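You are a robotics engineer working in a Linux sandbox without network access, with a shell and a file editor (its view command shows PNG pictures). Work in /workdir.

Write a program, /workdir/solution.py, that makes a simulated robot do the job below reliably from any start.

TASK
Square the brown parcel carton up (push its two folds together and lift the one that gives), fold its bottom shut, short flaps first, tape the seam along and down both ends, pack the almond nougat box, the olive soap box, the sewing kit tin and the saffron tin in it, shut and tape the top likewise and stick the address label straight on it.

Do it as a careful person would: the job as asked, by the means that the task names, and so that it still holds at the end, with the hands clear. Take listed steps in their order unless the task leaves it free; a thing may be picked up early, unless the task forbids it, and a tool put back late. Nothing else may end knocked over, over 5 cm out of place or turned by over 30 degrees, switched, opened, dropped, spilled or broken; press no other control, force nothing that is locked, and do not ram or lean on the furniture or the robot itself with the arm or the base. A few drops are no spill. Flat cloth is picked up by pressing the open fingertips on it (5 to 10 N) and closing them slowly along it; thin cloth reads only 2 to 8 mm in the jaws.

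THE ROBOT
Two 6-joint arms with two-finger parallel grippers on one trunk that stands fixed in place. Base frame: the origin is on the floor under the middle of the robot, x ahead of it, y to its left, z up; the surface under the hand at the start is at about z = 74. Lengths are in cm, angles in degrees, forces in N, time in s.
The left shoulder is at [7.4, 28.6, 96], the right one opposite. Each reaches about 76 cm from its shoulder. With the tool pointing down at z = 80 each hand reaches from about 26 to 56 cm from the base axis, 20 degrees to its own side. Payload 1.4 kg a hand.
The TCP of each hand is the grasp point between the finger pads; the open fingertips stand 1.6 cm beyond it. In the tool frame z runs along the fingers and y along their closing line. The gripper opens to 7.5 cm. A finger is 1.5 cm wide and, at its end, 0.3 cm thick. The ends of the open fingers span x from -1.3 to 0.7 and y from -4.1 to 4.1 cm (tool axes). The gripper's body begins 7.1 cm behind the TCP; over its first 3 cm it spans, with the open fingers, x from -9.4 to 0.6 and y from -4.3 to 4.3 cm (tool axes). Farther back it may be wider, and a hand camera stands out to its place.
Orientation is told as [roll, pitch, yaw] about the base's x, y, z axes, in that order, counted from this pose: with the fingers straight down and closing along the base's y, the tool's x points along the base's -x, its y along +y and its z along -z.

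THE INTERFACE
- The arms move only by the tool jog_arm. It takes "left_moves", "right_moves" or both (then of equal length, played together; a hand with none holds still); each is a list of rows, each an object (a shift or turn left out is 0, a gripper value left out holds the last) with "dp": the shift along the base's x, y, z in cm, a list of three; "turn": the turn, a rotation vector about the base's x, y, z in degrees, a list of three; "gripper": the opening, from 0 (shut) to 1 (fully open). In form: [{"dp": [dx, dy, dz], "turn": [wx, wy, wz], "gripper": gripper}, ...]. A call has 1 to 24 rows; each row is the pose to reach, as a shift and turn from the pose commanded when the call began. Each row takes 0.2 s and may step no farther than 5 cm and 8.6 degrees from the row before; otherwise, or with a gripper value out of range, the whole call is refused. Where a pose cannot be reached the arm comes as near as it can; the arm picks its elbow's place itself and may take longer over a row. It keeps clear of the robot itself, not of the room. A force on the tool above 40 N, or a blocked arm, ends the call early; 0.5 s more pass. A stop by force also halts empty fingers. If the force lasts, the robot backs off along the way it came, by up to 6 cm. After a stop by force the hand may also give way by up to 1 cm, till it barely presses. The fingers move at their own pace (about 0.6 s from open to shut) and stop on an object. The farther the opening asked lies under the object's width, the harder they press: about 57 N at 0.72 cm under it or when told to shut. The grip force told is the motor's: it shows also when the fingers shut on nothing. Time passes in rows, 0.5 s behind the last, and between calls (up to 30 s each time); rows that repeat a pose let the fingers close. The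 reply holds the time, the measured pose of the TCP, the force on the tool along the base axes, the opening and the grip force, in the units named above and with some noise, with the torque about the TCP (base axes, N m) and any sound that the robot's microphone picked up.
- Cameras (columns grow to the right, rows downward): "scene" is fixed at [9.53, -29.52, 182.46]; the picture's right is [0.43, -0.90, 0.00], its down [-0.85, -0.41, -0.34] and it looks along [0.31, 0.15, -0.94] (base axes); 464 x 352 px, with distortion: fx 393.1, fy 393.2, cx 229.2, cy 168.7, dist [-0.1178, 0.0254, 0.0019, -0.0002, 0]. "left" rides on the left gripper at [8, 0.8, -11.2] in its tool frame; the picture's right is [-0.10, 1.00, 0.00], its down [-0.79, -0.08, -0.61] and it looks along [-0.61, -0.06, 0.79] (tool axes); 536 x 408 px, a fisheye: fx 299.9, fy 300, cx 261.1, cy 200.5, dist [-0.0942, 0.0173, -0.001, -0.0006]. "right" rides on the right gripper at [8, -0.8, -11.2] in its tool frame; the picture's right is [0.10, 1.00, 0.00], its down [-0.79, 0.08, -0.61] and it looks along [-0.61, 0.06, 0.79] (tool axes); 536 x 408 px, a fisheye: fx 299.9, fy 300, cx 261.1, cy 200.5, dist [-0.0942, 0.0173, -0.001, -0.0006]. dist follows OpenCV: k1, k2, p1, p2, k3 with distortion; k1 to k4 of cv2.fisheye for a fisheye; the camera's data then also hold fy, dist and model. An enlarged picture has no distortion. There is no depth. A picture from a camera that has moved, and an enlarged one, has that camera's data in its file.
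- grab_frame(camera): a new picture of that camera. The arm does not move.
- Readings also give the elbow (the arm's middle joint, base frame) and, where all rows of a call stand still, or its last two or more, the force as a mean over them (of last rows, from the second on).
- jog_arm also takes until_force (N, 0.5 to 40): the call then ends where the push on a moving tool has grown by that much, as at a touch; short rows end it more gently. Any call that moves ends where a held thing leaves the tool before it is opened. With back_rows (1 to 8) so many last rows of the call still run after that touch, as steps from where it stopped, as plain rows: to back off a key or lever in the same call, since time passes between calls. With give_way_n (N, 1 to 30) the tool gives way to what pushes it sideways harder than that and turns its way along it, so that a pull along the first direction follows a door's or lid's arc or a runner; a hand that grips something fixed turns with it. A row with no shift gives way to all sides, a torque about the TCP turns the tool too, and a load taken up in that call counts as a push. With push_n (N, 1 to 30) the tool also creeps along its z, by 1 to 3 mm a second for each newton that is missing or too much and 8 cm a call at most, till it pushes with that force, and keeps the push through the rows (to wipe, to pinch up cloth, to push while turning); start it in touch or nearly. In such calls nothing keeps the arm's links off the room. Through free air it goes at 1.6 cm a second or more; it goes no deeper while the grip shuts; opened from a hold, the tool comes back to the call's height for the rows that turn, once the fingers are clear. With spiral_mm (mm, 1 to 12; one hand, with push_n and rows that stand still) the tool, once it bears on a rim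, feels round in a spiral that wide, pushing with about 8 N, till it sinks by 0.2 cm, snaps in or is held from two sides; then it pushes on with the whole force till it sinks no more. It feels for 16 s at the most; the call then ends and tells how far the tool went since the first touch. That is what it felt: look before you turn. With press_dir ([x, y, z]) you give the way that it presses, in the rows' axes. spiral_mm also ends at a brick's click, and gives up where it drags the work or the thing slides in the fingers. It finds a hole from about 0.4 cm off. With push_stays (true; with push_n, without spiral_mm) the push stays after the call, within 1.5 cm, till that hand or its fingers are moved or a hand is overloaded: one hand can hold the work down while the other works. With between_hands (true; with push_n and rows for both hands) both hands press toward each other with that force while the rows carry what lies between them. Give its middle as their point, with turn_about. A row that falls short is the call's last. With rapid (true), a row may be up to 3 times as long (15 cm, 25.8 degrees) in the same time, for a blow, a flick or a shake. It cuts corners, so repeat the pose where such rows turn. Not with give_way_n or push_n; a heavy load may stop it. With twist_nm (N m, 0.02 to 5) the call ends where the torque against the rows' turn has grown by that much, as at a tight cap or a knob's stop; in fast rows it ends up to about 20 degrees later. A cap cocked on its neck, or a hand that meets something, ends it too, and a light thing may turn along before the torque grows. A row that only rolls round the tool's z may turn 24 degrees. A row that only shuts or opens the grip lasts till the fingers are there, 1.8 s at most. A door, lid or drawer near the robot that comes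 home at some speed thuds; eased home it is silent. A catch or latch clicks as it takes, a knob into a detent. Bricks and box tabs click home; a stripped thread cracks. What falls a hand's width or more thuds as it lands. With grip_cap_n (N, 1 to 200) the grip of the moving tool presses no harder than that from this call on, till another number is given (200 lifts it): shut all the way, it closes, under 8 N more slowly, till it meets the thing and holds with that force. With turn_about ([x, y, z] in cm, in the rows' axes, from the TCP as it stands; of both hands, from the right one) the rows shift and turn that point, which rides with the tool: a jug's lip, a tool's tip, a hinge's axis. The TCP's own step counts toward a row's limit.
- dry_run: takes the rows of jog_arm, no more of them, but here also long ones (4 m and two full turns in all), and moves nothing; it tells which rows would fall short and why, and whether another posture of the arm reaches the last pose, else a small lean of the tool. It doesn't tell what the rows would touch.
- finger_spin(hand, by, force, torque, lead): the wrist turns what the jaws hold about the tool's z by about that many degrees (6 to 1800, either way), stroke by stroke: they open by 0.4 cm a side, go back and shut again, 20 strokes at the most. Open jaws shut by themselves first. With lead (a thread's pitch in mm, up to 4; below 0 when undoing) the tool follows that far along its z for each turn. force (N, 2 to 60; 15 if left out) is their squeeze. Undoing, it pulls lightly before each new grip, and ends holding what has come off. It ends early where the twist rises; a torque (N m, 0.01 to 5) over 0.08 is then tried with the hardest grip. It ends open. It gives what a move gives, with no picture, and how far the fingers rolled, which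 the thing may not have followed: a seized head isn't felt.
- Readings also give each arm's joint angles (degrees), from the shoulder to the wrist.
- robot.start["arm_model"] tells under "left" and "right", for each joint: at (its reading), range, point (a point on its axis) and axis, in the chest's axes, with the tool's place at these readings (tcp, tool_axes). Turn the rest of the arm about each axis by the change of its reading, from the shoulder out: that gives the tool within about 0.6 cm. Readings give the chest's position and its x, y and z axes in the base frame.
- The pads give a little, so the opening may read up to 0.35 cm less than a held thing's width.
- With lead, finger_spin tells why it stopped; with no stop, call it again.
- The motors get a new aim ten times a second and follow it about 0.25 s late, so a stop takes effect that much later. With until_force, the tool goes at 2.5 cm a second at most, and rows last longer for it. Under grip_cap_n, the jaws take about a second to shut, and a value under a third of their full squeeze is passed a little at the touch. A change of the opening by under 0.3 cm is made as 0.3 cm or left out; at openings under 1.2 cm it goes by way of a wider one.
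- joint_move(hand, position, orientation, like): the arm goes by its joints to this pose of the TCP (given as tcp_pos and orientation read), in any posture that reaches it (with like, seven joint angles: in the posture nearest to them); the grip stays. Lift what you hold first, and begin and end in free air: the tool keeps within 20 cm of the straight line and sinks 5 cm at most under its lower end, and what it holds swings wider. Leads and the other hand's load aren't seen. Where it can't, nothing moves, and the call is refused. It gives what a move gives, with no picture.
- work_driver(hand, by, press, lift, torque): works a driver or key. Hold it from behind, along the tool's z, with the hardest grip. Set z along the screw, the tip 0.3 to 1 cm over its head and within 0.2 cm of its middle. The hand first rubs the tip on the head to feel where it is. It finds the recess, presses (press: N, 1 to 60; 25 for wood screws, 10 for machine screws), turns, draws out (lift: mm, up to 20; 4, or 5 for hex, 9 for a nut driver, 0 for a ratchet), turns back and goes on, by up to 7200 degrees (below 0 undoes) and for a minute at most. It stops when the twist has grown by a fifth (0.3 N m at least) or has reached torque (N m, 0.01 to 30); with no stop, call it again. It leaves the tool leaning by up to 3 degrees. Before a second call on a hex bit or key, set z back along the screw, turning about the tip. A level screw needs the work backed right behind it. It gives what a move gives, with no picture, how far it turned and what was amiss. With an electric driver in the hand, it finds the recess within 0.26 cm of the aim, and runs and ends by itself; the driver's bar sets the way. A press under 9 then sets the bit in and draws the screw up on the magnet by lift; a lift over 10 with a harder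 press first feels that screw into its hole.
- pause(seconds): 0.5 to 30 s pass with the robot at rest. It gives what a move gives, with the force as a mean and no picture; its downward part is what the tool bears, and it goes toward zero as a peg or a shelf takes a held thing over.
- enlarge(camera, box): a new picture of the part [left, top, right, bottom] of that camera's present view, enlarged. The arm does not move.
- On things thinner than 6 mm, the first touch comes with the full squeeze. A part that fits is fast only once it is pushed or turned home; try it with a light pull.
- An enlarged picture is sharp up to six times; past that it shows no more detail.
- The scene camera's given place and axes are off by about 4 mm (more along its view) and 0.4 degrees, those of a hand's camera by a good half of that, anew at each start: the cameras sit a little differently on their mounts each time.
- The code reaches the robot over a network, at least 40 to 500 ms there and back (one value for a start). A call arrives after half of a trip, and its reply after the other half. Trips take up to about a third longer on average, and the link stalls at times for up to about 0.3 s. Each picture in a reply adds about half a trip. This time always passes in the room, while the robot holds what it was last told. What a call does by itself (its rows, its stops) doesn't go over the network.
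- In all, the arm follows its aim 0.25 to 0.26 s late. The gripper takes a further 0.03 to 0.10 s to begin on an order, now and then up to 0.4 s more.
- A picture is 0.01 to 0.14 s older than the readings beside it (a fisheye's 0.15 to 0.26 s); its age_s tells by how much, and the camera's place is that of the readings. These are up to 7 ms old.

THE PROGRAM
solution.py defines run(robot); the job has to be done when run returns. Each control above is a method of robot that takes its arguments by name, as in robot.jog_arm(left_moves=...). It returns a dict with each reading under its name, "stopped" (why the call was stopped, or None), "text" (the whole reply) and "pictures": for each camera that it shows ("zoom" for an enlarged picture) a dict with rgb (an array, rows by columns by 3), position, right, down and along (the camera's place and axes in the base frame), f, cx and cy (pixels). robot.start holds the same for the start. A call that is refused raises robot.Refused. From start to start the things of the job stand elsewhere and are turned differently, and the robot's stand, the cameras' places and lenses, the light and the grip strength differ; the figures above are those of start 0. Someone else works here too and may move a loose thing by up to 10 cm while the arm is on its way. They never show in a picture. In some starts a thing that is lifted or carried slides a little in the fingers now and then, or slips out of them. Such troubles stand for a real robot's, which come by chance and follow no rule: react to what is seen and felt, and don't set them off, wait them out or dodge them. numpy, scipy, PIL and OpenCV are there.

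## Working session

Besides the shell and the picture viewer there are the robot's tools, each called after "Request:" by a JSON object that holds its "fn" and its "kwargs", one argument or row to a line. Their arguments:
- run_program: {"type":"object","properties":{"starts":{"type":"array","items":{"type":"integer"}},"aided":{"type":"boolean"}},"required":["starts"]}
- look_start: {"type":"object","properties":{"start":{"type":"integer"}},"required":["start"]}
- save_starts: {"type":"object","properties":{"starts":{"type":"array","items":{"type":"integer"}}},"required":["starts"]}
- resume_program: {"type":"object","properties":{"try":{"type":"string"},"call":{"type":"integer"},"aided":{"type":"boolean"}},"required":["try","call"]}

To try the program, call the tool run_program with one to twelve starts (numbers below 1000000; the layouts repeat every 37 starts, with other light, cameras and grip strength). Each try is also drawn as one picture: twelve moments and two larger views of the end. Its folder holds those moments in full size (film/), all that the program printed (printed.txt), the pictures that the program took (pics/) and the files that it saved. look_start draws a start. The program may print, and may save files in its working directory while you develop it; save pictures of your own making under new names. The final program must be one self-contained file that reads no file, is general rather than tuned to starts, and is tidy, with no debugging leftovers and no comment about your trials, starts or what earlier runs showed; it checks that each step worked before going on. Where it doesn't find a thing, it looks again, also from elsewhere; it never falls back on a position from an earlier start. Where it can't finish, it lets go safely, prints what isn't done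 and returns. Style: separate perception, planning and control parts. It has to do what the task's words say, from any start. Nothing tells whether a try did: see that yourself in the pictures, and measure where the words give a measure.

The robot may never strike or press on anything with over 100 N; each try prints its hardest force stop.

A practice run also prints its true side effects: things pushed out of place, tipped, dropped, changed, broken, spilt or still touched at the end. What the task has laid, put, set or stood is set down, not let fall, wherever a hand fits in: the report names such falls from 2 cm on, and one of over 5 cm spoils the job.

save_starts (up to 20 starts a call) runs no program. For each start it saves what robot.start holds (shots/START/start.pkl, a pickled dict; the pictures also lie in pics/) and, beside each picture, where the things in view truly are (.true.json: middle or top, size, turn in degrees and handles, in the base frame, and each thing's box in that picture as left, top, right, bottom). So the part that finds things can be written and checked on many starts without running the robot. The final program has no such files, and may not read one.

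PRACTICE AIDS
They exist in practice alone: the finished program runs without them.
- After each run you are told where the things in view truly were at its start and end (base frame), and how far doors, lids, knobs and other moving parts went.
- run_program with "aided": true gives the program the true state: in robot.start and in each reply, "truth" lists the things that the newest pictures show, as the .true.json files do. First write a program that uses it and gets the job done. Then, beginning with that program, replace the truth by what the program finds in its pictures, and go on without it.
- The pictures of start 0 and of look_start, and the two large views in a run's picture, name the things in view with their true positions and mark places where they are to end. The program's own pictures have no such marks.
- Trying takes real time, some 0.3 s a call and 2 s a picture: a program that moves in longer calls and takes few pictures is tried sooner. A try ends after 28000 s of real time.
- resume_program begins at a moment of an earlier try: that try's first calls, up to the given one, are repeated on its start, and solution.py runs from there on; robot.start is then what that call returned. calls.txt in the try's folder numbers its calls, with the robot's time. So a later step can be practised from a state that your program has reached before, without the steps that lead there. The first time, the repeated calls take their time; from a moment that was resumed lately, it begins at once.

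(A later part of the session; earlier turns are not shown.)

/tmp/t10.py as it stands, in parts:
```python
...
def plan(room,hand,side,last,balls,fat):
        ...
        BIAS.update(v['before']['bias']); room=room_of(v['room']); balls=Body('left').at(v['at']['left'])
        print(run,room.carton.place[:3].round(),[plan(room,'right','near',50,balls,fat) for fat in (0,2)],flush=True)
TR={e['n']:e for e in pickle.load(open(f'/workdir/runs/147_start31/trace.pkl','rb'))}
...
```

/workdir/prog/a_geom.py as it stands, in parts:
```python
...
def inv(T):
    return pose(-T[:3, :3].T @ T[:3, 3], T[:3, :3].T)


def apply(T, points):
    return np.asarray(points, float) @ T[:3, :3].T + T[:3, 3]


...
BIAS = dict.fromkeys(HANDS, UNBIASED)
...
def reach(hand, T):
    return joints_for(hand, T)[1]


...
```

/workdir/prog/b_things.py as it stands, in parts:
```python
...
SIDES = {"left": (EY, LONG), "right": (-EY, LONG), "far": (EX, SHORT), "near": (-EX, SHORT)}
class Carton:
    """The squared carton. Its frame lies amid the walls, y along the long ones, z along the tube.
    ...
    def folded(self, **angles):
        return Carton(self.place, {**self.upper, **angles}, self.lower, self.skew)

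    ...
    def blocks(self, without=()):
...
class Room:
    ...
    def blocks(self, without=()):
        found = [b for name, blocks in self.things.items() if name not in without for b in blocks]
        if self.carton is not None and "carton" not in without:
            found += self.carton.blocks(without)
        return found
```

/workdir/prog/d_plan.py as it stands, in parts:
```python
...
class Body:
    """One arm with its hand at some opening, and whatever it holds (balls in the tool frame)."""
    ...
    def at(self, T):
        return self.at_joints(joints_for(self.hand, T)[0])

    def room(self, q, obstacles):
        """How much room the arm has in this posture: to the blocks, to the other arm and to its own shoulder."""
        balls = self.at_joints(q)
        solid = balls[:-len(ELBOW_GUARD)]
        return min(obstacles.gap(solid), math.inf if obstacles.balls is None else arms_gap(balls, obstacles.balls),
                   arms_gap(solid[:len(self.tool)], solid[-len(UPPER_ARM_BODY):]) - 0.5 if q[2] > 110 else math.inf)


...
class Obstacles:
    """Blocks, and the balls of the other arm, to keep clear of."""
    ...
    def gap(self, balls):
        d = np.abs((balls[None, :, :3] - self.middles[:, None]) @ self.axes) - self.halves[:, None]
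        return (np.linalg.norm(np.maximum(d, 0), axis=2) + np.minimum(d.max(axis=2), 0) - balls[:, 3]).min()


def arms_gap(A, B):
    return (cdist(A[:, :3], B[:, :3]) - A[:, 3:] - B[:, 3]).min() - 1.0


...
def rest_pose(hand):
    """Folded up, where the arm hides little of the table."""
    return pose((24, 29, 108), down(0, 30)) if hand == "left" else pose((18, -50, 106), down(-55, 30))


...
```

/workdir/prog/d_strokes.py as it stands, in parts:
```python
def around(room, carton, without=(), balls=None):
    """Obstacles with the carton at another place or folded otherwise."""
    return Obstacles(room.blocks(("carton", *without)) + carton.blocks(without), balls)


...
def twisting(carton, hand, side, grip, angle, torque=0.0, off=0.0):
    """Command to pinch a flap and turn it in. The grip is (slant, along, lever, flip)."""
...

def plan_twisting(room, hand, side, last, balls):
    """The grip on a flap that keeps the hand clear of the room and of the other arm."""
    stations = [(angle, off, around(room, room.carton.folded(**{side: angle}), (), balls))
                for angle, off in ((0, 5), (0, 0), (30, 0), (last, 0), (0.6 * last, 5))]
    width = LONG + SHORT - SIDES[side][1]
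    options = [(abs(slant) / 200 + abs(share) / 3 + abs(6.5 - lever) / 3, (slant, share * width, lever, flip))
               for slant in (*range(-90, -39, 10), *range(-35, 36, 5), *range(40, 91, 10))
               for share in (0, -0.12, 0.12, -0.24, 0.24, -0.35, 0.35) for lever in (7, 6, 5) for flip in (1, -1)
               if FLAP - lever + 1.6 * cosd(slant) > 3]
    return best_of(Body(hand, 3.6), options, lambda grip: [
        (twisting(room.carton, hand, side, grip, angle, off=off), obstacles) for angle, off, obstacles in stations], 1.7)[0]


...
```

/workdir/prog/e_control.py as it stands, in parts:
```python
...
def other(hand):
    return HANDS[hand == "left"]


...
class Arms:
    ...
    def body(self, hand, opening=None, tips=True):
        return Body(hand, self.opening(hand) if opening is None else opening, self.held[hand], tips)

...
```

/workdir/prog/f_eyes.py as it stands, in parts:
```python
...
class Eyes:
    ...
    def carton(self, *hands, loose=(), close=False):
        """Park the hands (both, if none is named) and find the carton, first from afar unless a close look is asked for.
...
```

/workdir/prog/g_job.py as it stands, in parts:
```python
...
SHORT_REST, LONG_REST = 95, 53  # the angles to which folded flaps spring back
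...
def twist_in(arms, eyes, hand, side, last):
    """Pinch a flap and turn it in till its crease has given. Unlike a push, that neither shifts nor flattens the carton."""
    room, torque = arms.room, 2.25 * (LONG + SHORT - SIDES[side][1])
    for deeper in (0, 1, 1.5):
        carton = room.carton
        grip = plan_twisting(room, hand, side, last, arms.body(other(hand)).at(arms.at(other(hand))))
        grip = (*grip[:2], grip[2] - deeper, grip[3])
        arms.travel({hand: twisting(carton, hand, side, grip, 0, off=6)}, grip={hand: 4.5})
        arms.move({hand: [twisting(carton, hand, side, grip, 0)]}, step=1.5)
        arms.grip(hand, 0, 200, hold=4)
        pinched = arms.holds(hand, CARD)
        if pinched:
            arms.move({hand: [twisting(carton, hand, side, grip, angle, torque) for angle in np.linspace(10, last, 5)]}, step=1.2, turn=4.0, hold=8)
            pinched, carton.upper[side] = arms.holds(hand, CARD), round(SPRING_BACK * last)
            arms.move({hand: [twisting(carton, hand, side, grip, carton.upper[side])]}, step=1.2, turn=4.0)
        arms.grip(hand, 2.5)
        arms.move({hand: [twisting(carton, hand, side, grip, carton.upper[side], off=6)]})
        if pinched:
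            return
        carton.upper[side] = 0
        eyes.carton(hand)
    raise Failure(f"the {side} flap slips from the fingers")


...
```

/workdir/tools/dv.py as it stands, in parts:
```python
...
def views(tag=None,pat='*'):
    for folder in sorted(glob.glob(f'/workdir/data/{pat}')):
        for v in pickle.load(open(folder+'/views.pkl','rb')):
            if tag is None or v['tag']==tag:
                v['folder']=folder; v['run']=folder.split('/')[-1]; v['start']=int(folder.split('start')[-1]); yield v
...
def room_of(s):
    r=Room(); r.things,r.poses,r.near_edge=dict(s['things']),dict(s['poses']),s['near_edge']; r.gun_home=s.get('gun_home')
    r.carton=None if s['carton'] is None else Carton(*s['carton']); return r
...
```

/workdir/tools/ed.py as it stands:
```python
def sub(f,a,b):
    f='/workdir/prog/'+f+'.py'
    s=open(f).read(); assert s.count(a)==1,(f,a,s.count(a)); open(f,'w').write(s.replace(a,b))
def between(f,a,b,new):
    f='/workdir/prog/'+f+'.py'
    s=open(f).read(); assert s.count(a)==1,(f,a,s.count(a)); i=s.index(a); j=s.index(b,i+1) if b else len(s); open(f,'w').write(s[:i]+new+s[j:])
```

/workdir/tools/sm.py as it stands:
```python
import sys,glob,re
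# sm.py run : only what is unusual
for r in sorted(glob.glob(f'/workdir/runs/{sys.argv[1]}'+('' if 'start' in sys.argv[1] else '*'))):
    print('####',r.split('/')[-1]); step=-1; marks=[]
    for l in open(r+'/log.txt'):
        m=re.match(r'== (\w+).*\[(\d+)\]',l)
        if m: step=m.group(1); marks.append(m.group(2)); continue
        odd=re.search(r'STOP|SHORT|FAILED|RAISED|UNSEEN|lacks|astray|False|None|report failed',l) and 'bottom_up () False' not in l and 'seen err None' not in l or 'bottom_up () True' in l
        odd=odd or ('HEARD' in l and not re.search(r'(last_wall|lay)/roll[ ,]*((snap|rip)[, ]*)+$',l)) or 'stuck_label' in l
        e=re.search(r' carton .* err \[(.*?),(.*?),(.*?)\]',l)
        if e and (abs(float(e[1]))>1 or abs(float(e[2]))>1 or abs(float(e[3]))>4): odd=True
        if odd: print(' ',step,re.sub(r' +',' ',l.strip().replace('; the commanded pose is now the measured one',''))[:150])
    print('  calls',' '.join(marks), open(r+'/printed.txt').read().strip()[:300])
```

```bash
cd /workdir; sed -n 294,460p prog/d_strokes.py; sed -n 362,590p prog/g_job.py
```

```text
SWING_HOLD = -10.5  # held here, the handle's end clears the gripper as the gun swings


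def at_handle(point, yaw, lean=0.0, force=0.0):
    """Command for the left hand at the gun's handle, leaning at least this far and bearing this force."""
    return pressing("left", pose(point, reaching("left", point - EZ, yaw, 0, lean)), force * EZ)


def at_gun(gun, along, lean, up=0.0):
    return at_handle(apply(gun, (along, HANDLE[1], up)), yaw_of(gun[:3, 0]), lean)


def plan_gun_hold(room, along):
    """Poses above and at the handle of the lying gun, this far along it."""
    obstacles = Obstacles(room.blocks(("gun", "table")))

    def poses(lean):
        return [at_gun(room.poses["gun"], along, lean, up) for up in (7, 0)]

    options = [(lean / 25, lean) for lean in (0, 8, 16)]
    return poses(best_of(Body("left", 5.5), options, lambda lean: [(T, obstacles) for T in poses(lean)], 1.0)[0])


# Stations of the roller: (along, drop below the top, face, the gun's tilt, force, distance off the surface)
FIRST_WALL, ON_TOP, LAST_WALL = -90, 0, 90
OVER_FIRST, ABOVE_FIRST = (-END - 1, 0, ON_TOP, -5, 0, 7), (-END, -3, FIRST_WALL, -40, 0, 2.5)
BEFORE_FIRST, ON_FIRST = (-END, 5.5, FIRST_WALL, -41, 0, 2.5), (-END, 5.5, FIRST_WALL, -44, 5)
UP_FIRST_WALL = [(-END, 0.5, FIRST_WALL, -43, 5), (-END, -1, FIRST_WALL, -42, 4.5), (-END, -2.8, FIRST_WALL, -38, 3)]
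ONTO_TOP, MIDWAY = (1.8 - END, 0, ON_TOP, -33), (-3, 0, ON_TOP, -22, 6)
SECOND_HALF = [(3, 0, ON_TOP, 5, 6), (9, 0, ON_TOP, 36, 6), (END + 0.1, 0, ON_TOP, 44, 5)]
OFF_TOP = [(END + 0.6, 0, ON_TOP, 44, 0, 0.5), (END, -1.5, LAST_WALL, 41, 0, 2)]
BEFORE_LAST, WITHDRAWN = (END, 3.2, LAST_WALL, 41, 0, 2), (-8, 0, ON_TOP, -8, 0, 7)
DOWN_LAST_WALL = [(END, 3.2, LAST_WALL, 47, 0, 0.3)] + [(END, drop, LAST_WALL, 47, 5) for drop in (3.2, 0.9, 5.5)]
CUT = [(END, 5, LAST_WALL, 26, 4), (END, 4, LAST_WALL, 28, 0, 2.5), (END, -9, LAST_WALL, 15, 0, 2.5)]
FIRST_LEG = [OVER_FIRST, BEFORE_FIRST, ON_FIRST, UP_FIRST_WALL[-1], (*ONTO_TOP, 6), MIDWAY]
LAST_LEG = [MIDWAY, *SECOND_HALF, OFF_TOP[-1], BEFORE_LAST, *DOWN_LAST_WALL[::3], CUT[-1]]


def seam_station(carton, along, drop, face, tilt, force=0.0, off=0.0):
    """Gun pose with the roller on the seam's line, and the force with which it presses there."""
    ahead = -carton.T[:3, 1]
    normal = cosd(face) * EZ + sind(face) * ahead
    centre = apply(carton.T, (0, -along, TOP - drop)) + (ROLLER_RADIUS + off) * normal
    x, y = -cosd(tilt) * EZ - sind(tilt) * ahead, -cosd(tilt) * ahead + sind(tilt) * EZ
    return pose(centre, np.column_stack([x, y, np.cross(x, y)])) @ pose(-ROLLER), -force * normal


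def rolling(carton, grip, *station):
    """Command for the left hand, which holds the gun with this grip, to press the roller on at a station."""
    gun, push = seam_station(carton, *station)
    return exerting("left", gun @ grip, [(GUN_WEIGHT * EZ, apply(gun, GUN_MIDDLE)), (push, apply(gun, ROLLER))])


def seam_hold(carton, along, style, force=0.0, off=0.0):
    """Command for the open right hand to press both long flaps down."""
    turn, lean = style
    R = rot(carton.T[:3, 0], lean) @ down(carton.yaw + 90 + turn)
    return pushing("right", apply(carton.T, (0, -along, TOP + off)), R, -EZ, force)


def edge_hold(carton, along, R, force=0.0, off=0.0):
    """Command for the shut right hand to hold the carton down beside the tape."""
    return pushing("right", apply(carton.T, (SHORT / 2 - 2, -along, TOP + off)), R, -EZ, force)


# Edge holds (along, orientation) with the hand so flat that the right elbow stays out of the gun's way
FLAT_HOLDS = [(along, down(35, lean, 65)) for along, lean in ((0, 25), (7, 35), (-4, 25), (7, 25), (3, 25))]


def gun_arm(grip):
    return Body("left", HANDLE_WIDTH, placed(inv(grip), GUN_BODY), tips=False)


def gun_sweep(carton, grip, stations):
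    """Balls of the left arm and the gun at these stations, and of the arm as it is commanded there."""
    gun, bare = gun_arm(grip), Body("left", HANDLE_WIDTH)
    return np.vstack([gun.at(seam_station(carton, *station)[0] @ grip) for station in stations]
                     + [bare.at(rolling(carton, grip, *station)) for station in stations])


def plan_taping(room, carton, grip):
    """How the right hand holds the shut carton for the first and for the last leg of the tape."""
    first, last = (Obstacles(room.blocks(("carton",)), gun_sweep(carton, grip, leg)) for leg in (FIRST_LEG, LAST_LEG))
    options = [(abs(along - 3) / 8 + abs(lean - 30) / 80 + abs(turn) / 400, (along, (turn, lean)))
               for along in (1, 3, 5, 7) for lean in (0, 15, 30, 45) for turn in (0, 180)]
    seam = best_of(Body("right", 7.5), options, lambda hold: [
        (seam_hold(carton, *hold, force, off), first) for force, off in ((0, 8), (0, 0), (12, 0))])[0]
    options = [(cost + abs(along) / 12, (along, R)) for along in (0, -4, 4, 7) for cost, R in tool_options(20, 20, 45)]
    edge = best_of(Body("right"), options + [(0.5, hold) for hold in FLAT_HOLDS], lambda hold: [
        (edge_hold(carton, *hold, force, off), last) for force, off in ((0, 3), (0, 0), (12, 0))], 2.0)[0]
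    return seam, edge


class Workplace:
    """Rates places at which the carton, with its lower flaps as given, could be folded and taped."""

    def __init__(self, room, lower):
        carton = Carton((0, 0, 0, 90), 55, lower)
        self.edges, self.faces, self.lower = outline(carton), Obstacles(carton.blocks()), lower
        self.edges[:, 2] = np.maximum(self.edges[:, 2], TABLE + 3)
        self.standing = Obstacles(room.blocks(("table", "carton", "flat")))
        self.fetching = Body("left", 5.5).at(at_gun(room.poses["gun"], SWING_HOLD, 5))[:-len(ELBOW_GUARD)]
        self.taping, self.arm = Obstacles(room.blocks(("carton", "flat", "gun"))), gun_arm(UPRIGHT_GRIP)

    def spares(self, place):
        """The room (cm) that is left in each of several respects."""
        ends = (BEFORE_FIRST, ON_FIRST, ABOVE_FIRST, OFF_TOP[-1], BEFORE_LAST, DOWN_LAST_WALL[-1], CUT[-1])
        motion = level(*place[:2], 0, place[2])
        yield min(self.standing.gap(placed(motion, self.edges)), self.faces.gap(placed(inv(motion), self.fetching))) - 0.5
        carton = Carton(place, 90, self.lower)
        for station in ends:
            yield margin(self.arm, [(seam_station(carton, *station)[0] @ UPRIGHT_GRIP, self.taping)]) - 0.5
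            yield reach("left", rolling(carton, UPRIGHT_GRIP, *station)) / 3
        if self.lower:
            yield 1 + min(reach("right", T) for T in stowing(carton, *SLOTS[SEWING])) / 4
        sweep, holding = gun_sweep(carton, UPRIGHT_GRIP, LAST_LEG[2:-1]), (edge_hold(carton, *hold) for hold in FLAT_HOLDS)
        yield max(min(arms_gap(sweep, Body("right").at(T)) - 0.6, reach("right", T) / 4 - 0.5) for T in holding)


def work_spot(room, lower):
    """Where the carton, with its lower flaps as given, has most room to be folded and taped."""
    spares = Workplace(room, lower).spares

    def cost(place):
        x, y, yaw, _ = place
        overhang = max(room.near_edge + 13 - x, 0)
        return overhang / 3 + abs(x - 42) / 8 + max(x - 44, 0) / 8 + abs(y - 2) / 20 + abs(yaw + 46) / 40

    score, best = -99.0, None
    for place in sorted(itertools.product(range(37, 50), range(-10, 13), range(-61, -30, 3), [90]), key=cost):
        rating = 1.5 - cost(place)
        if rating <= score:
            break
        for spare in spares(place):
            rating = min(rating, min(spare, 3 * spare) - cost(place))
            if rating <= score:
                break
        if rating > score:
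            score, best = rating, vec(*place)
    return best


def plan_gun_shift(room):
    """A short shift of the gun toward the feeder, if that gives the carton room which it lacks; else None."""
    gun = room.poses["gun"]
    shift = np.clip(Obstacles(room.things["label"]).gap(placed(gun, GUN_BODY)) - 1.5, 0, 2.5) * EY

    def spare():
        return min(min(Workplace(room, lower).spares(work_spot(room, lower))) for lower in (0, 90))

    before = spare()
    if before > 0.9:
        return None
    room.put("gun", shifted(gun, shift))
    after = spare()
    room.put("gun", gun)
    return shift if after > before + 0.25 else None


# --------------------------------------------------------------------------------------
# Packing: two stacks, which leave the right short flap room to be folded well over
# --------------------------------------------------------------------------------------

# Where the hand lets go in the carton (across, along, above the floor, lean), and how far off its middle it may hold the good
SLOTS = {NOUGAT: (-4.0, 1.7, 0, 16), SOAP: (3.8, 1.7, 0, 16), SEWING: (-3.8, 1.9, 2.6, 15), SAFFRON: (3.7, 1.7, 3.4, 15)}
HOLDS = {NOUGAT: (0, -1, -2, -3), SOAP: (0, 1, -1, -2), SEWING: (0, -1, -2), SAFFRON: (0, -1)}

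    raise Failure(f"the {name} does not come into the hand")


def make_room(arms, eyes):
    """Slide the gun aside a little if it lies too near to where the carton will stand."""
    room, shift = arms.room, plan_gun_shift(arms.room)
    if shift is None:
        return
    first = room.poses["gun"]
    above, at = pick(arms, eyes, "left", "gun", lambda: plan_gun_hold(room, -7), 5.5, HANDLE_WIDTH, 40)
    shift = shift * (apart(first, room.poses["gun"])[0] < 2)
    arms.move({"left": [shifted(at, shift)]}, step=0.7, hold=2)
    arms.grip("left", 5.5)
    arms.move({"left": [shifted(above, shift)]})
    room.put("gun", shifted(room.poses["gun"], shift))
    eyes.close_look("left", "gun")


def take_gun(arms, eyes):
    """Take the gun lightly by the end of its handle, let it swing down as the hand tips up, and clamp it. Returns the grip."""
    room = arms.room
    arms.park("right")
    at = pick(arms, eyes, "left", "gun", lambda: plan_gun_hold(room, SWING_HOLD), 5.5, HANDLE_WIDTH, 15)[1]
    (x, y, _), first_lean = at[:3, 3], math.degrees(math.atan2(at[0, 2], -at[2, 2]))
    lay = room.take("gun")
    if room.gun_home is None or apart(lay, room.gun_home)[0] > 5:
        room.gun_home = lay
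    way = [at_handle(vec(x + share * (54 - x), y, z), yaw_of(lay[:3, 0]), max(lean, first_lean), force) for share, z, lean, force in
           ((0, 82, 0, 2), (0.1, 91, 10, 2), (0.3, 99, 30, 3), (0.5, 106, 55, 4), (0.8, 111, 90, 4), (1, 116, 118, 4))]
    arms.move({"left": way[:3]}, step=1.5, turn=4)
    if arms.holds("left", HANDLE_WIDTH):
        arms.carrying("left", weight=(GUN_WEIGHT, np.zeros(3)))
        if arms.move({"left": way[3:]}, step=1.5, turn=4, hold=3):
            arms.move({"left": way[-1:]}, step=1.5, turn=4, hold=3)
        arms.grip("left", 0, 200, hold=3)
    if not arms.holds("left", HANDLE_WIDTH):
        arms.carrying("left")
        room.put("gun", lay)
        return None
    grip = eyes.gun_grip(UPRIGHT_GRIP, 5)
    arms.carrying("left", placed(inv(grip), GUN_BODY), (GUN_WEIGHT, apply(inv(grip), GUN_MIDDLE)))
    if eyes.gun_hangs(grip):
        return grip
    return_gun(arms, eyes, grip)
    return None


def return_gun(arms, eyes, grip):
    """Let the gun swing part of the way back in the fingers, stand its nose on the table and lay it down."""
    home = shifted(arms.room.gun_home, (-0.7, 0.7, 0))  # the nose skids a little as the gun comes down
    yaw, nose = yaw_of(home[:3, 0]), apply(home, (15.3, 0, -GUN_HEIGHT / 2))
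    y = apply(home, HANDLE)[1]

    def hanging(x, z, lean):
        return at_handle(vec(x, y, z), yaw, lean, GUN_WEIGHT)

    def lowering(tilt, lean, force, up=0.0):
        return at_handle(apply(turn_about(nose, home[:3, 1], tilt), handle) + up * EZ, yaw, lean, force)

    arms.travel({"left": pose((52, y, 114), down(yaw, 95))})
    arms.carrying("left")
    arms.grip("left", 0, 15, hold=3)
    arms.move({"left": [hanging(48, 108, 60)]}, step=1.5, turn=4, hold=0)
    for force in (15, 11, 8):
        arms.move({"left": [hanging(45, 106, 28)]}, step=1.5, turn=4, hold=3, grip={"left": 0}, grip_cap_n=force)
        arms.grip("left", 0, 200, hold=3)
        grip = eyes.gun_grip(pose(grip[:3, 3], rot(EY, 38)), 14)
        bend = 180 - rotvec(grip[:3, :3])[1]
        if bend < 144:
            break
    handle, tilt = apply(home, (grip[0, 3] - 0.5, HANDLE[1], 0)), np.clip(bend - 74, 60, 70)
    arms.move({"left": [lowering(tilt, bend - tilt, 6, 5), lowering(tilt, bend - tilt, 1)]}, step=1.5, turn=4, hold=2)
    arms.move({"left": [lowering(54, bend - tilt - 10, -1), lowering(45, 45, -1)]}, step=1.5, turn=4, grip={"left": 0}, grip_cap_n=force + 1)
    arms.move({"left": [lowering(tilt, lean, 0) for tilt, lean in ((35, 24), (25, 8), (12, 0), (0, 0))]}, step=1.5, turn=4, hold=2)
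    arms.grip("left", 5.5)
    arms.move({"left": [at_handle(handle + 8 * EZ, yaw)]})
    arms.room.put("gun", arms.room.gun_home)


class Taping:
    """Runs the gun in the left hand along the seam while the right hand holds the carton."""

    def __init__(self, arms, eyes, grip):
        self.arms, self.eyes, self.carton = arms, eyes, arms.room.carton
        self.grip, self.aside = grip, 0.0
        self.across, self.ahead = self.carton.T[:3, 0], -self.carton.T[:3, 1]

    def astray(self, station):
        """From where the roller should be to where it is, by the arm's readings."""
        return apply(self.arms.at("left") @ inv(self.grip), ROLLER) - apply(seam_station(self.carton, *station)[0], ROLLER)

    def roll(self, stations, **options):
        way = [shifted(rolling(self.carton, self.grip, *station), self.aside * self.across) for station in stations]
        self.arms.move({"left": way}, **{"step": 1.0, "turn": 4.0, "hold": 0, **options})
        return self.astray(stations[-1])

    def lay(self, stations, **options):
        """Roll on, steering back to the seam."""
        astray = self.roll(stations, **options)
        if np.linalg.norm(astray) > 3.5:
            raise Failure("the tape gun has left the seam")
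        self.aside -= 0.7 * astray @ self.across
        return astray

    def line_up(self, station, bias=0.0):
        for attempt in range(3):
            beside = self.roll([station], step=1.5, hold=1) @ self.across - bias
            if abs(beside) < 0.25:
                break
            self.aside -= beside

    def sight(self, swing, height=None):
        """Learn from the scene camera how far the gun has swung across the seam."""
        seen, tool = self.eyes.sight_roller(self.grip, swing, height), self.arms.at("left")
        if seen is not None:
            roller = apply(tool @ inv(self.grip), ROLLER)
            lever = np.cross(tool[:3, 1], roller - tool[:3, 3]) @ self.across
            self.grip = self.grip @ pose(R=rot(EY, -math.degrees((seen - roller) @ self.across / lever)))

    def feel(self, station, outward, give):
        """Learn the same from a face that the roller bears on. The arm gives way somewhat more than it reads."""
        error = np.clip(self.astray(station) @ outward + give, -1.5, 1.5)
        self.grip = inv(shifted(self.arms.at("left") @ inv(self.grip), -error * outward)) @ self.arms.at("left")

    def first_wall(self):
        self.roll([ABOVE_FIRST], step=2.0, hold=3)
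        self.grip = self.eyes.gun_grip(self.grip, 0.5)
        self.sight(2.5)
        self.line_up(BEFORE_FIRST, 0.3)
        self.roll([ON_FIRST], hold=1)
        self.feel(ON_FIRST, -self.ahead, 0.7)
        self.lay(UP_FIRST_WALL[:1])

    def mount_top(self, farther):
        """Come over the corner and set the roller down just beyond it. Returns whether it stays on top."""
        way, (along, *rest) = UP_FIRST_WALL[1:], ONTO_TOP
        aim = along = along + farther
        for attempt in range(3):
            short = along - aim - self.roll(way + [(aim, *rest, 0, 1.6)], hold=1) @ self.ahead
            aim, way = aim + short, []
            if abs(short) < 0.4:
                break
        return self.roll([(aim - short, *rest, 6)], hold=1)[2] > -1.8

    def begin(self):
        self.roll([OVER_FIRST], step=2.5, hold=2)
        self.sight(5)
        for farther in (0, 0.7, 1.4):
            self.first_wall()
            if self.mount_top(farther):
                return
        raise Failure("the roller does not get onto the carton")

    def last_wall(self):
        self.feel(SECOND_HALF[-1], EZ, 0.35)
        self.roll(OFF_TOP)
        self.line_up(BEFORE_LAST)
        self.lay(DOWN_LAST_WALL)
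        self.roll(CUT, step=2)

    def run(self):
        arms, carton = self.arms, self.carton
        arms.travel({"left": seam_station(carton, *OVER_FIRST)[0] @ self.grip})
        seam, edge = plan_taping(arms.room, carton.shut(), self.grip)
        arms.travel({"right": seam_hold(carton, *seam, 0, 8.5)}, grip={"right": 7.5})
        arms.move({"right": [seam_hold(carton, *seam, force, off) for force, off in ((0, 5), (8, 3.5), (12, 0))]}, step=1.2)
        arms.room.carton = carton.shut()
        self.begin()
        self.lay([MIDWAY])
        self.feel(MIDWAY, EZ, 0.35)
        arms.move({"right": [seam_hold(carton, *seam, 0, 0), seam_hold(carton, *seam, 0, 3)]}, step=2, hold=0)
        arms.move({"right": [edge_hold(carton, *edge, force, off) for force, off in ((0, 3), (0, 0), (12, 0))]}, step=2, grip={"right": 0})
        for station in SECOND_HALF:
            self.sight(2.5, carton.T[2, 3] + TOP + ROLLER_RADIUS)
            self.lay([station])
        self.last_wall()

    def withdraw(self):
        """Raise the roller from wherever it is, bring the gun back over the carton and take the right hand away."""
        arms = self.arms
        gun = inv(self.carton.T) @ arms.at("left") @ inv(self.grip)
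        (_, y, z), tilt = apply(gun, ROLLER), math.degrees(math.asin(gun[1, 0]))
        if z < TOP + 6:
            self.roll([(-y, 0, ON_TOP, share * tilt, 0, height) for share, height in ((0.7, max(z - TOP, 0) + 1), (0.3, 8))], step=2)
        self.roll([WITHDRAWN], step=3)
        arms.move({"right": [shifted(arms.at("right"), up * EZ) for up in (0.5, 4.5)]})
        arms.park("right")


def tape_seam(arms, eyes):
    for attempt in range(4):
        grip = take_gun(arms, eyes)
        if grip is None:
            continue
        taping = Taping(arms, eyes, grip)
        try:
            taping.run()
        except Failure as trouble:
            print("Taping broke off:", trouble)
        taping.withdraw()
        if arms.holds("left", HANDLE_WIDTH):
            return_gun(arms, eyes, taping.grip)
        arms.carrying("left")
        taped = eyes.taped()
        arms.park()
        eyes.find("gun")
        if taped:
            return
        settle(arms, eyes, 1.0)
    raise Failure("the tape does not cover the seam")


def back_off(arms):
    """Lift both hands from whatever they touch."""
    for hand in HANDS[::-1]:
        arms.move({hand: [arms.bearing(hand, shifted(arms.at(hand), up * EZ)) for up in (0, 8)]}, step=1.5)
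    arms.park("right")


# --------------------------------------------------------------------------------------
# Packing and labelling
# --------------------------------------------------------------------------------------

def turn_over(arms, eyes):
    lay_down(arms, eyes)
    stand_at(arms, eyes, work_spot(arms.room, 90), 6)
    settle(arms, eyes, 1.0)
```

```bash
cd /workdir; export OMP_NUM_THREADS=1 OPENBLAS_NUM_THREADS=1; sed -i 's/for fat in (0,2)/for fat in (0,1,2,3.5)/' /tmp/t10.py; time python3 /tmp/t10.py; python3 tools/sm.py 147 | head -60
```

```text
147_start31 [ 43.  -6. -64.] ['(-60,9,6,1) m0.2 tr0.3', '(-60,9,6,1) m0.2 tr0.3', '(-60,6,5,1) m-0.3 tr1.6', '(-35,9,6,1) m-0.9 tr5.6']
147_start9 [ 41.  -2. -55.] ['(-60,9,6,1) m0.2 tr0.2', '(-60,9,6,1) m0.1 tr0.2', '(-30,9,6,1) m-0.8 tr7.1', '(-30,9,6,1) m-0.8 tr7.1']
147_start4 [ 37.  -3. -53.] ['(-60,9,6,1) m-0.0 tr-0.3', '(-30,3,6,1) m-0.8 tr7.7', '(-30,3,6,1) m-0.8 tr7.7', '(-30,3,6,1) m-0.8 tr7.7']
145_start59 [ 38.  -1. -52.] ['(-60,9,6,1) m-0.0 tr-0.4', '(-30,3,6,1) m-0.8 tr8.3', '(-30,3,6,1) m-0.8 tr8.3', '(-30,3,6,1) m-0.8 tr8.3']
144_start66 [ 42.  -4. -55.] ['(-60,9,6,1) m0.2 tr0.7', '(-60,9,6,1) m0.2 tr0.7', '(-60,6,5,1) m-0.3 tr1.5', '(-30,9,6,1) m-0.8 tr7.5']
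143_start36 [ 39.  -8. -65.] ['(-30,9,6,1) m-0.8 tr5.0', '(-30,9,6,1) m-0.8 tr5.0', '(-30,9,6,1) m-0.8 tr5.0', '(-30,9,6,1) m-0.8 tr5.0']
142_start8 [ 41.  -7. -66.] ['(-60,9,6,1) m-0.3 tr-0.4', '(-60,6,5,1) m-0.3 tr0.2', '(-35,9,6,1) m-0.9 tr4.5', '(-35,9,6,1) m-0.9 tr4.5']
144_start47 [ 42.   3. -50.] ['(-60,9,6,1) m0.2 tr1.1', '(-60,9,6,1) m0.2 tr1.1', '(-60,9,6,1) m-0.3 tr1.1', '(-30,9,6,1) m-0.8 tr8.3']
[array([ 19.8, -12. ,  88. ]), array([ 20.5, -13.4,  87.2])]
#### 147_start31
  3 [217] seam_covered close=False True
  6 [266] packed False [('nougat', [-4.3, 1.3, -3.4], 0), ('soap', [3.8, 1.5, -3.1], 3)]
  6 [268] astray ('olive soap box',) False
  8 [284] close_look tin UNSEEN
  9 FAILED 370 Failure('the near flap slips from the fingers') twist_in:2340 < fold_top:2385 < run:2956
  calls 1 59 84 157 222 242 253 268 280 292 FAILED fold the top shut Failure('the near flap slips from the fingers')
#### 147_start4
  3 [217] seam_covered close=False True
  7 [274] close_look kit UNSEEN
  9 SHORT 346 fold_top/twist_in right row 15 (row 15: the arm would meet the robot's body; short by 0.3 cm and 3.0 degrees)
  10 SHORT 400 line_up/roll left row 1 (row 1: the arm would meet the robot's body; short by 0.8 cm and 0.0 degrees)
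  10 SHORT 401 line_up/roll left row 1 (row 1: the arm would meet the robot's body; short by 0.8 cm and 1.0 degrees)
  10 SHORT 402 lay/roll left row 1 (row 1: the arm would meet the robot's body; short by 0.9 cm and 1.0 degrees)
  10 HEARD 403 withdraw/roll snap
  10 [419] seam_covered close=False False
  10 [424] seam_covered close=True False
  10 [424] taped () False
  10 STOP 432 tape_seam/take_gun stopped in row 24 (left hand): the arm was blocked
  10 SHORT 463 line_up/roll left row 1 (row 1: the arm would meet the robot's body; short by 0.5 cm and 0.0 degrees)
  10 SHORT 464 line_up/roll left row 1 (row 1: the arm would meet the robot's body; short by 1.1 cm and 2.0 degrees)
  10 SHORT 465 lay/roll left row 1 (row 1: the arm would meet the robot's body; short by 0.9 cm and 2.0 degrees)
  10 [482] seam_covered close=False False
  10 [487] seam_covered close=True False
  10 [487] taped () False
  10 SHORT 527 line_up/roll left row 1 (row 1: the arm would meet the robot's body; short by 0.5 cm and 0.0 degrees)
  10 SHORT 528 line_up/roll left row 1 (row 1: the arm would meet the robot's body; short by 1.0 cm and 1.0 degrees)
  10 SHORT 529 lay/roll left row 1 (row 1: the arm would meet the robot's body; short by 0.7 cm and 2.0 degrees)
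  10 [546] seam_covered close=False False
  10 [551] seam_covered close=True False
  10 [551] taped () False
  10 SHORT 590 line_up/roll left row 1 (row 1: the arm would meet the robot's body; short by 0.4 cm and 0.0 degrees)
  10 SHORT 591 line_up/roll left row 1 (row 1: the arm would meet the robot's body; short by 1.0 cm and 2.0 degrees)
  10 SHORT 592 lay/roll left row 1 (row 1: the arm would meet the robot's body; short by 0.8 cm and 2.0 degrees)
  10 HEARD 593 withdraw/roll snap
  10 [609] seam_covered close=False False
  10 [614] seam_covered close=True False
  10 [614] taped () False
  10 FAILED 615 Failure('the tape does not cover the seam') tape_seam:2638 < run:2956
  calls 1 58 84 163 224 244 256 269 281 294 362 Taping broke off: the tape gun has left the seam
Taping broke off: the tape gun has left the seam
FAILED tape the top Failure('the tape does not cover the seam')
#### 147_start9
  2 STOP 158 settle/slide stopped in row 14 (right hand): the arm was blocked
  3 [224] seam_covered close=False True
  4 STOP 237 lay_down/swing_over stopped in row 17 (right hand): the arm was blocked (hand on something outside); the commanded pose is now the
  8 [298] close_look tin UNSEEN
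  9 SHORT 364 fold_top/twist_in right row 17 (row 17: the arm would meet the robot's body; short by 0.3 cm and 2.0 degrees)
  10 [445] seam_covered close=False True
  11 [486] stuck_label [-4.2, -0.3, 5.8] 1 true [-3.8, 0.6, 5.1] 1 tilt 0
  calls 1 58 77 164 233 259 271 283 294 305 389 452 486 
real	1m57.176s
user	1m55.752s
sys	0m0.122s
```

```bash
cd /workdir; export OMP_NUM_THREADS=1 OPENBLAS_NUM_THREADS=1; cat > /tmp/t11.py <<'E'
exec(open('/workdir/tools/dv.py').read())
for run,gs in (('147_start31',[(-60,9,6,1),(-35,9,6,1),(-30,9,6,1)]),('147_start9',[(-60,9,6,1),(-30,9,6,1),(-40,9,6,1),(-45,9,6,1)]),('145_start59',[(-60,9,6,1),(-30,3,6,1),(-30,9,6,1)])):
    V=[v for v in views('carton',run) if 'fold_top' in v['phase']]
    v=[v for v in V if v['room']['carton'][1]['far']==30 and v['room']['carton'][1]['near']==0][0]
    BIAS.update(v['before']['bias']); room=room_of(v['room']); balls=Body('left').at(v['at']['left'])
    for g in gs:
        print(run,g)
        for angle,off in ((0, 5), (0, 0), (30, 0), (50, 0), (30, 5)):
            T=twisting(room.carton,'right','near',g,angle,off=off); b=Body('right',3.6); B=b.at(T); S=B[:-2]
            c=room.carton.folded(near=angle)
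            bl=c.blocks(); gaps=[Obstacles([x]).gap(S) for x in bl]; k=int(np.argmin(gaps))
            kk=int(np.argmin([Obstacles([bl[k]]).gap(S[i:i+1]) for i in range(len(S))]))
            print('   ',angle,off,'reach %.1f'%(reach('right',T)/4),'arm %.1f'%arms_gap(B,balls),'carton %.1f'%gaps[k],list(SIDES)[k//3],['wall','low','up'][k%3],'ball',kk,apply(inv(T),S[kk,:3]).round(1),{n:round(Obstacles(x).gap(S),1) for n,x in room.things.items() if Obstacles(x).gap(S)<2})
E
python3 /tmp/t11.py
```

```text
147_start31 (-60, 9, 6, 1)
    0 5 reach 4.9 arm 7.1 carton 1.7 near up ball 2 [-0.7 -2.   1.6] {}
    0 0 reach 5.8 arm 4.6 carton 1.7 near up ball 3 [-0.6  2.   1.6] {'trunk': np.float64(1.9)}
    30 0 reach 3.2 arm 4.0 carton 1.7 near up ball 2 [-0.7 -2.   1.6] {'trunk': np.float64(1.7)}
    50 0 reach 2.1 arm 3.9 carton 0.3 far up ball 28 [-7.3 -4.2 -5.5] {'trunk': np.float64(1.4)}
    30 5 reach 1.6 arm 7.2 carton 1.7 near up ball 3 [-0.6  2.   1.6] {}
147_start31 (-35, 9, 6, 1)
    0 5 reach 12.6 arm 2.0 carton 1.7 near up ball 1 [0.6 2.  1.6] {}
    0 0 reach 12.3 arm 0.2 carton 1.7 near up ball 0 [ 0.6 -2.   1.6] {}
    30 0 reach 9.3 arm 4.0 carton 1.7 near up ball 5 [-1.3  2.   1.6] {}
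    50 0 reach 7.9 arm 3.8 carton -0.9 far up ball 33 [-4.4 -2.8 -8.6] {}
    30 5 reach 9.1 arm 5.7 carton 1.7 near up ball 0 [ 0.6 -2.   1.6] {}
147_start31 (-30, 9, 6, 1)
    0 5 reach 11.0 arm 0.9 carton 1.7 near up ball 0 [ 0.6 -2.   1.6] {}
    0 0 reach 13.4 arm -0.8 carton 1.7 near up ball 1 [0.6 2.  1.6] {}
    30 0 reach 10.7 arm 3.5 carton 1.7 near up ball 0 [ 0.6 -2.   1.6] {}
    50 0 reach 9.4 arm 3.3 carton -0.8 far up ball 33 [-4.4 -2.8 -8.6] {}
    30 5 reach 10.8 arm 5.4 carton 1.7 near up ball 0 [ 0.6 -2.   1.6] {}
147_start9 (-60, 9, 6, 1)
    0 5 reach 4.8 arm 9.2 carton 1.7 near up ball 2 [-0.6 -2.   1.6] {}
    0 0 reach 5.4 arm 5.1 carton 1.7 near up ball 0 [ 0.6 -2.   1.6] {'trunk': np.float64(1.7)}
    30 0 reach 2.5 arm 5.2 carton 1.7 near up ball 5 [-1.3  2.   1.6] {'trunk': np.float64(1.5)}
    50 0 reach 1.0 arm 5.3 carton 0.3 far up ball 28 [-7.3 -4.2 -5.5] {'trunk': np.float64(1.2)}
    30 5 reach 1.2 arm 9.2 carton 1.7 near up ball 3 [-0.6  2.   1.6] {}
147_start9 (-30, 9, 6, 1)
    0 5 reach 13.1 arm 0.6 carton 1.7 near up ball 0 [ 0.6 -2.   1.6] {}
    0 0 reach 13.2 arm -0.1 carton 1.7 near up ball 0 [ 0.6 -2.   1.6] {}
    30 0 reach 9.8 arm 4.1 carton 1.7 near up ball 0 [ 0.6 -2.   1.6] {}
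    50 0 reach 8.3 arm 4.1 carton -0.8 far up ball 33 [-4.4 -2.8 -8.6] {}
    30 5 reach 10.0 arm 7.5 carton 1.7 near up ball 0 [ 0.6 -2.   1.6] {}
147_start9 (-40, 9, 6, 1)
    0 5 reach 10.7 arm 4.4 carton 1.7 near up ball 1 [0.6 2.  1.6] {}
    0 0 reach 10.5 arm 2.2 carton 1.7 near up ball 3 [-0.6  2.   1.6] {}
    30 0 reach 7.1 arm 5.4 carton 1.7 near up ball 2 [-0.7 -2.   1.6] {}
    50 0 reach 5.5 arm 5.5 carton -1.0 far up ball 33 [-4.4 -2.8 -8.6] {}
    30 5 reach 6.9 arm 8.1 carton 1.7 near up ball 1 [0.6 2.  1.6] {}
147_start9 (-45, 9, 6, 1)
    0 5 reach 9.2 arm 6.0 carton 1.7 near up ball 0 [ 0.6 -2.   1.6] {}
    0 0 reach 9.2 arm 3.6 carton 1.7 near up ball 4 [-1.3 -2.   1.6] {}
    30 0 reach 5.9 arm 5.4 carton 1.7 near up ball 1 [0.6 2.  1.6] {}
    50 0 reach 4.2 arm 5.4 carton -1.2 far up ball 33 [-4.4 -2.8 -8.6] {}
    30 5 reach 5.4 arm 8.4 carton 1.7 near up ball 1 [0.6 2.  1.6] {}
145_start59 (-60, 9, 6, 1)
    0 5 reach 4.1 arm 13.5 carton 1.7 near up ball 3 [-0.7  2.   1.6] {}
    0 0 reach 4.5 arm 9.8 carton 1.7 near up ball 4 [-1.3 -2.   1.6] {'trunk': np.float64(1.7)}
    30 0 reach 1.6 arm 9.8 carton 1.7 near up ball 5 [-1.3  2.   1.6] {'trunk': np.float64(1.1)}
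    50 0 reach 0.2 arm 10.0 carton 0.3 far up ball 28 [-7.3 -4.2 -5.5] {'trunk': np.float64(-0.0)}
    30 5 reach 0.6 arm 13.5 carton 1.7 near up ball 3 [-0.6  2.   1.6] {}
145_start59 (-30, 3, 6, 1)
    0 5 reach 12.7 arm 0.3 carton 1.7 near up ball 0 [ 0.6 -2.   1.6] {}
    0 0 reach 14.9 arm 0.2 carton 1.7 near up ball 5 [-1.3  2.   1.6] {}
    30 0 reach 12.4 arm 2.1 carton 1.7 near up ball 3 [-0.7  2.   1.6] {}
    50 0 reach 9.9 arm 1.7 carton -0.8 far up ball 36 [-0.9 -2.8 -8.6] {}
    30 5 reach 12.4 arm 5.8 carton 1.7 near up ball 0 [ 0.6 -2.   1.6] {}
145_start59 (-30, 9, 6, 1)
    0 5 reach 12.5 arm 5.8 carton 1.7 near up ball 0 [ 0.6 -2.   1.6] {}
    0 0 reach 12.1 arm 5.0 carton 1.7 near up ball 3 [-0.7  2.   1.6] {}
    30 0 reach 8.9 arm 7.5 carton 1.7 near up ball 3 [-0.6  2.   1.6] {}
    50 0 reach 7.6 arm 7.2 carton -0.8 far up ball 33 [-4.4 -2.8 -8.6] {}
    30 5 reach 9.3 arm 11.3 carton 1.7 near up ball 1 [0.6 2.  1.6] {}
```

```bash
cd /workdir; export OMP_NUM_THREADS=1 OPENBLAS_NUM_THREADS=1; cat > /tmp/t12.py <<'E'
exec(open('/tmp/t10.py').read().split("for run in")[0])
import sys
for run in sys.argv[1:]:
    V=views('carton',run)
    for ph in ('fold_bottom','fold_top'):
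        W=[v for v in V if ph in v['phase']]
        v=W[0]; BIAS.update(v['before']['bias'])
        v=[w for w in W if w['room']['carton'][1]['right']>0][0]
        room=room_of(v['room']); c=room.carton
        out=[]
        for hand,side,last,up in (('left','right',45,{}),('left','left',45,dict(right=27)),('right','far',50,dict(right=SHORT_REST,left=SHORT_REST)),('right','near',50,dict(right=SHORT_REST,left=SHORT_REST,far=30))):
            if ph=='fold_top' and side=='near': continue
            room.carton=Carton(c.place,{**dict.fromkeys(SIDES,0),**up},c.lower)
            o='left' if hand=='right' else 'right'
            balls=Body(o).at(rest_pose(o))
            a,b=(plan(room,hand,side,last,balls,fat) for fat in (0,3.5))
            out.append(side+' '+(a if a==b else a+' -> '+b))
        print(run,ph,c.place[:3].round(),out,flush=True)
E
(python3 /tmp/t12.py 147_start31 145_start59 > /tmp/a.txt &  python3 /tmp/t12.py 143_start36 147_start4 > /tmp/b.txt; wait); cat /tmp/a.txt /tmp/b.txt
```

```text
147_start31 fold_bottom [ 43.  -3. -54.] ['right (25,-2,6,-1) m1.1 tr18.1', 'left (-30,2,6,1) m0.7 tr22.6', 'far (70,-9,6,-1) m1.2 tr11.2', 'near (-60,9,6,1) m0.2 tr8.1']
143_start36 fold_bottom [ 39.  -7. -61.] ['right (20,-2,6,-1) m1.1 tr15.0', 'left (-30,2,6,1) m0.7 tr21.2', 'far (10,-6,7,-1) m1.0 tr16.8', 'near (-60,9,6,1) m0.2 tr7.5']Traceback (most recent call last):
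  File "/tmp/t12.py", line 7, in <module>
    v=W[0]; BIAS.update(v['before']['bias'])
      ~^^^
IndexError: list index out of range
Traceback (most recent call last):
  File "/tmp/t12.py", line 7, in <module>
    v=W[0]; BIAS.update(v['before']['bias'])
      ~^^^
IndexError: list index out of range
```

```bash
cd /workdir; cat /tmp/g2.py; cat > /tmp/e1.py <<'E'
exec(open('/workdir/tools/ed.py').read())
sub('d_strokes','''def plan_twisting(room, hand, side, last, balls):
    """The grip on a flap that keeps the hand clear of the room and of the other arm."""
    stations = [(angle, off, around(room, room.carton.folded(**{side: angle}), (), balls))
''','''def plan_twisting(room, hand, side, last, balls, berth):
    """The grip on a flap that keeps the hand clear of the room and of the other arm, and gives the trunk this berth."""
    frame, half = room.things["trunk"][0]
    blocks = room.blocks(("carton",)) + [(frame, half + berth)]
    stations = [(angle, off, Obstacles(blocks + room.carton.folded(**{side: angle}).blocks(), balls))
''')
sub('g_job','''    for deeper in (0, 1, 1.5):
        carton = room.carton
        grip = plan_twisting(room, hand, side, last, arms.body(other(hand)).at(arms.at(other(hand))))
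''','''    for berth, deeper in ((3.5, 0), (3.5, 1), (0, 0), (3.5, 1.5)):
        carton = room.carton
        grip = plan_twisting(room, hand, side, last, arms.body(other(hand)).at(arms.at(other(hand))), berth)
''')
E
python3 /tmp/e1.py; grep -n "around(" prog/*.py | head
```

```text
exec(open('/workdir/tools/lib.py').read())
for s in map(int,sys.argv[1:]):
    room=layout(s); g=room.poses['gun']; free=Obstacles(room.things["label"]).gap(placed(g, GUN_BODY))
    out=f'{s} gun{np.round(g[:2,3]).astype(int)} free {free:.1f}'
    for sh in (0,2.5,5):
        sh=min(sh,max(free-1.5,0)); room.put('gun',shifted(g,sh*EY)); out+=f' || {sh:.1f}'; ms=[]
        for lower in (0,90):
            p=work_spot(room,lower); sp=np.array(list(Workplace(room,lower).spares(p))); ms.append(sp.min())
            out+=f' {tuple(p[:3].astype(int).tolist())}{sp.min():.1f}@{sp.argmin()}'.replace(', ',',')
        if min(ms)>1.0 or sh>=free-1.5: break
    print(out,flush=True)
prog/c_see.py:209:def plan_around(camera, parts, z, cell, spare=3.0):
prog/c_see.py:283:    plan = plan_around(camera, parts, top, cell) if focus is None else Plan(camera, pose((*pivot[:2], top)), 6, 0.08)
prog/c_see.py:480:    plan = plan_around(camera, shape(values), z, 0.2, 5)
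prog/d_strokes.py:3:def around(room, carton, without=(), balls=None):
prog/d_strokes.py:139:    obstacles = [around(room, carton) for carton in cartons]
prog/d_strokes.py:164:    obstacles = [around(room, carton) for _, carton in stations]
prog/d_strokes.py:285:    stages = [around(room, room.carton.folded(near=angle, far=angle), ("left", "right")) for angle in (0, 30, last)]
```

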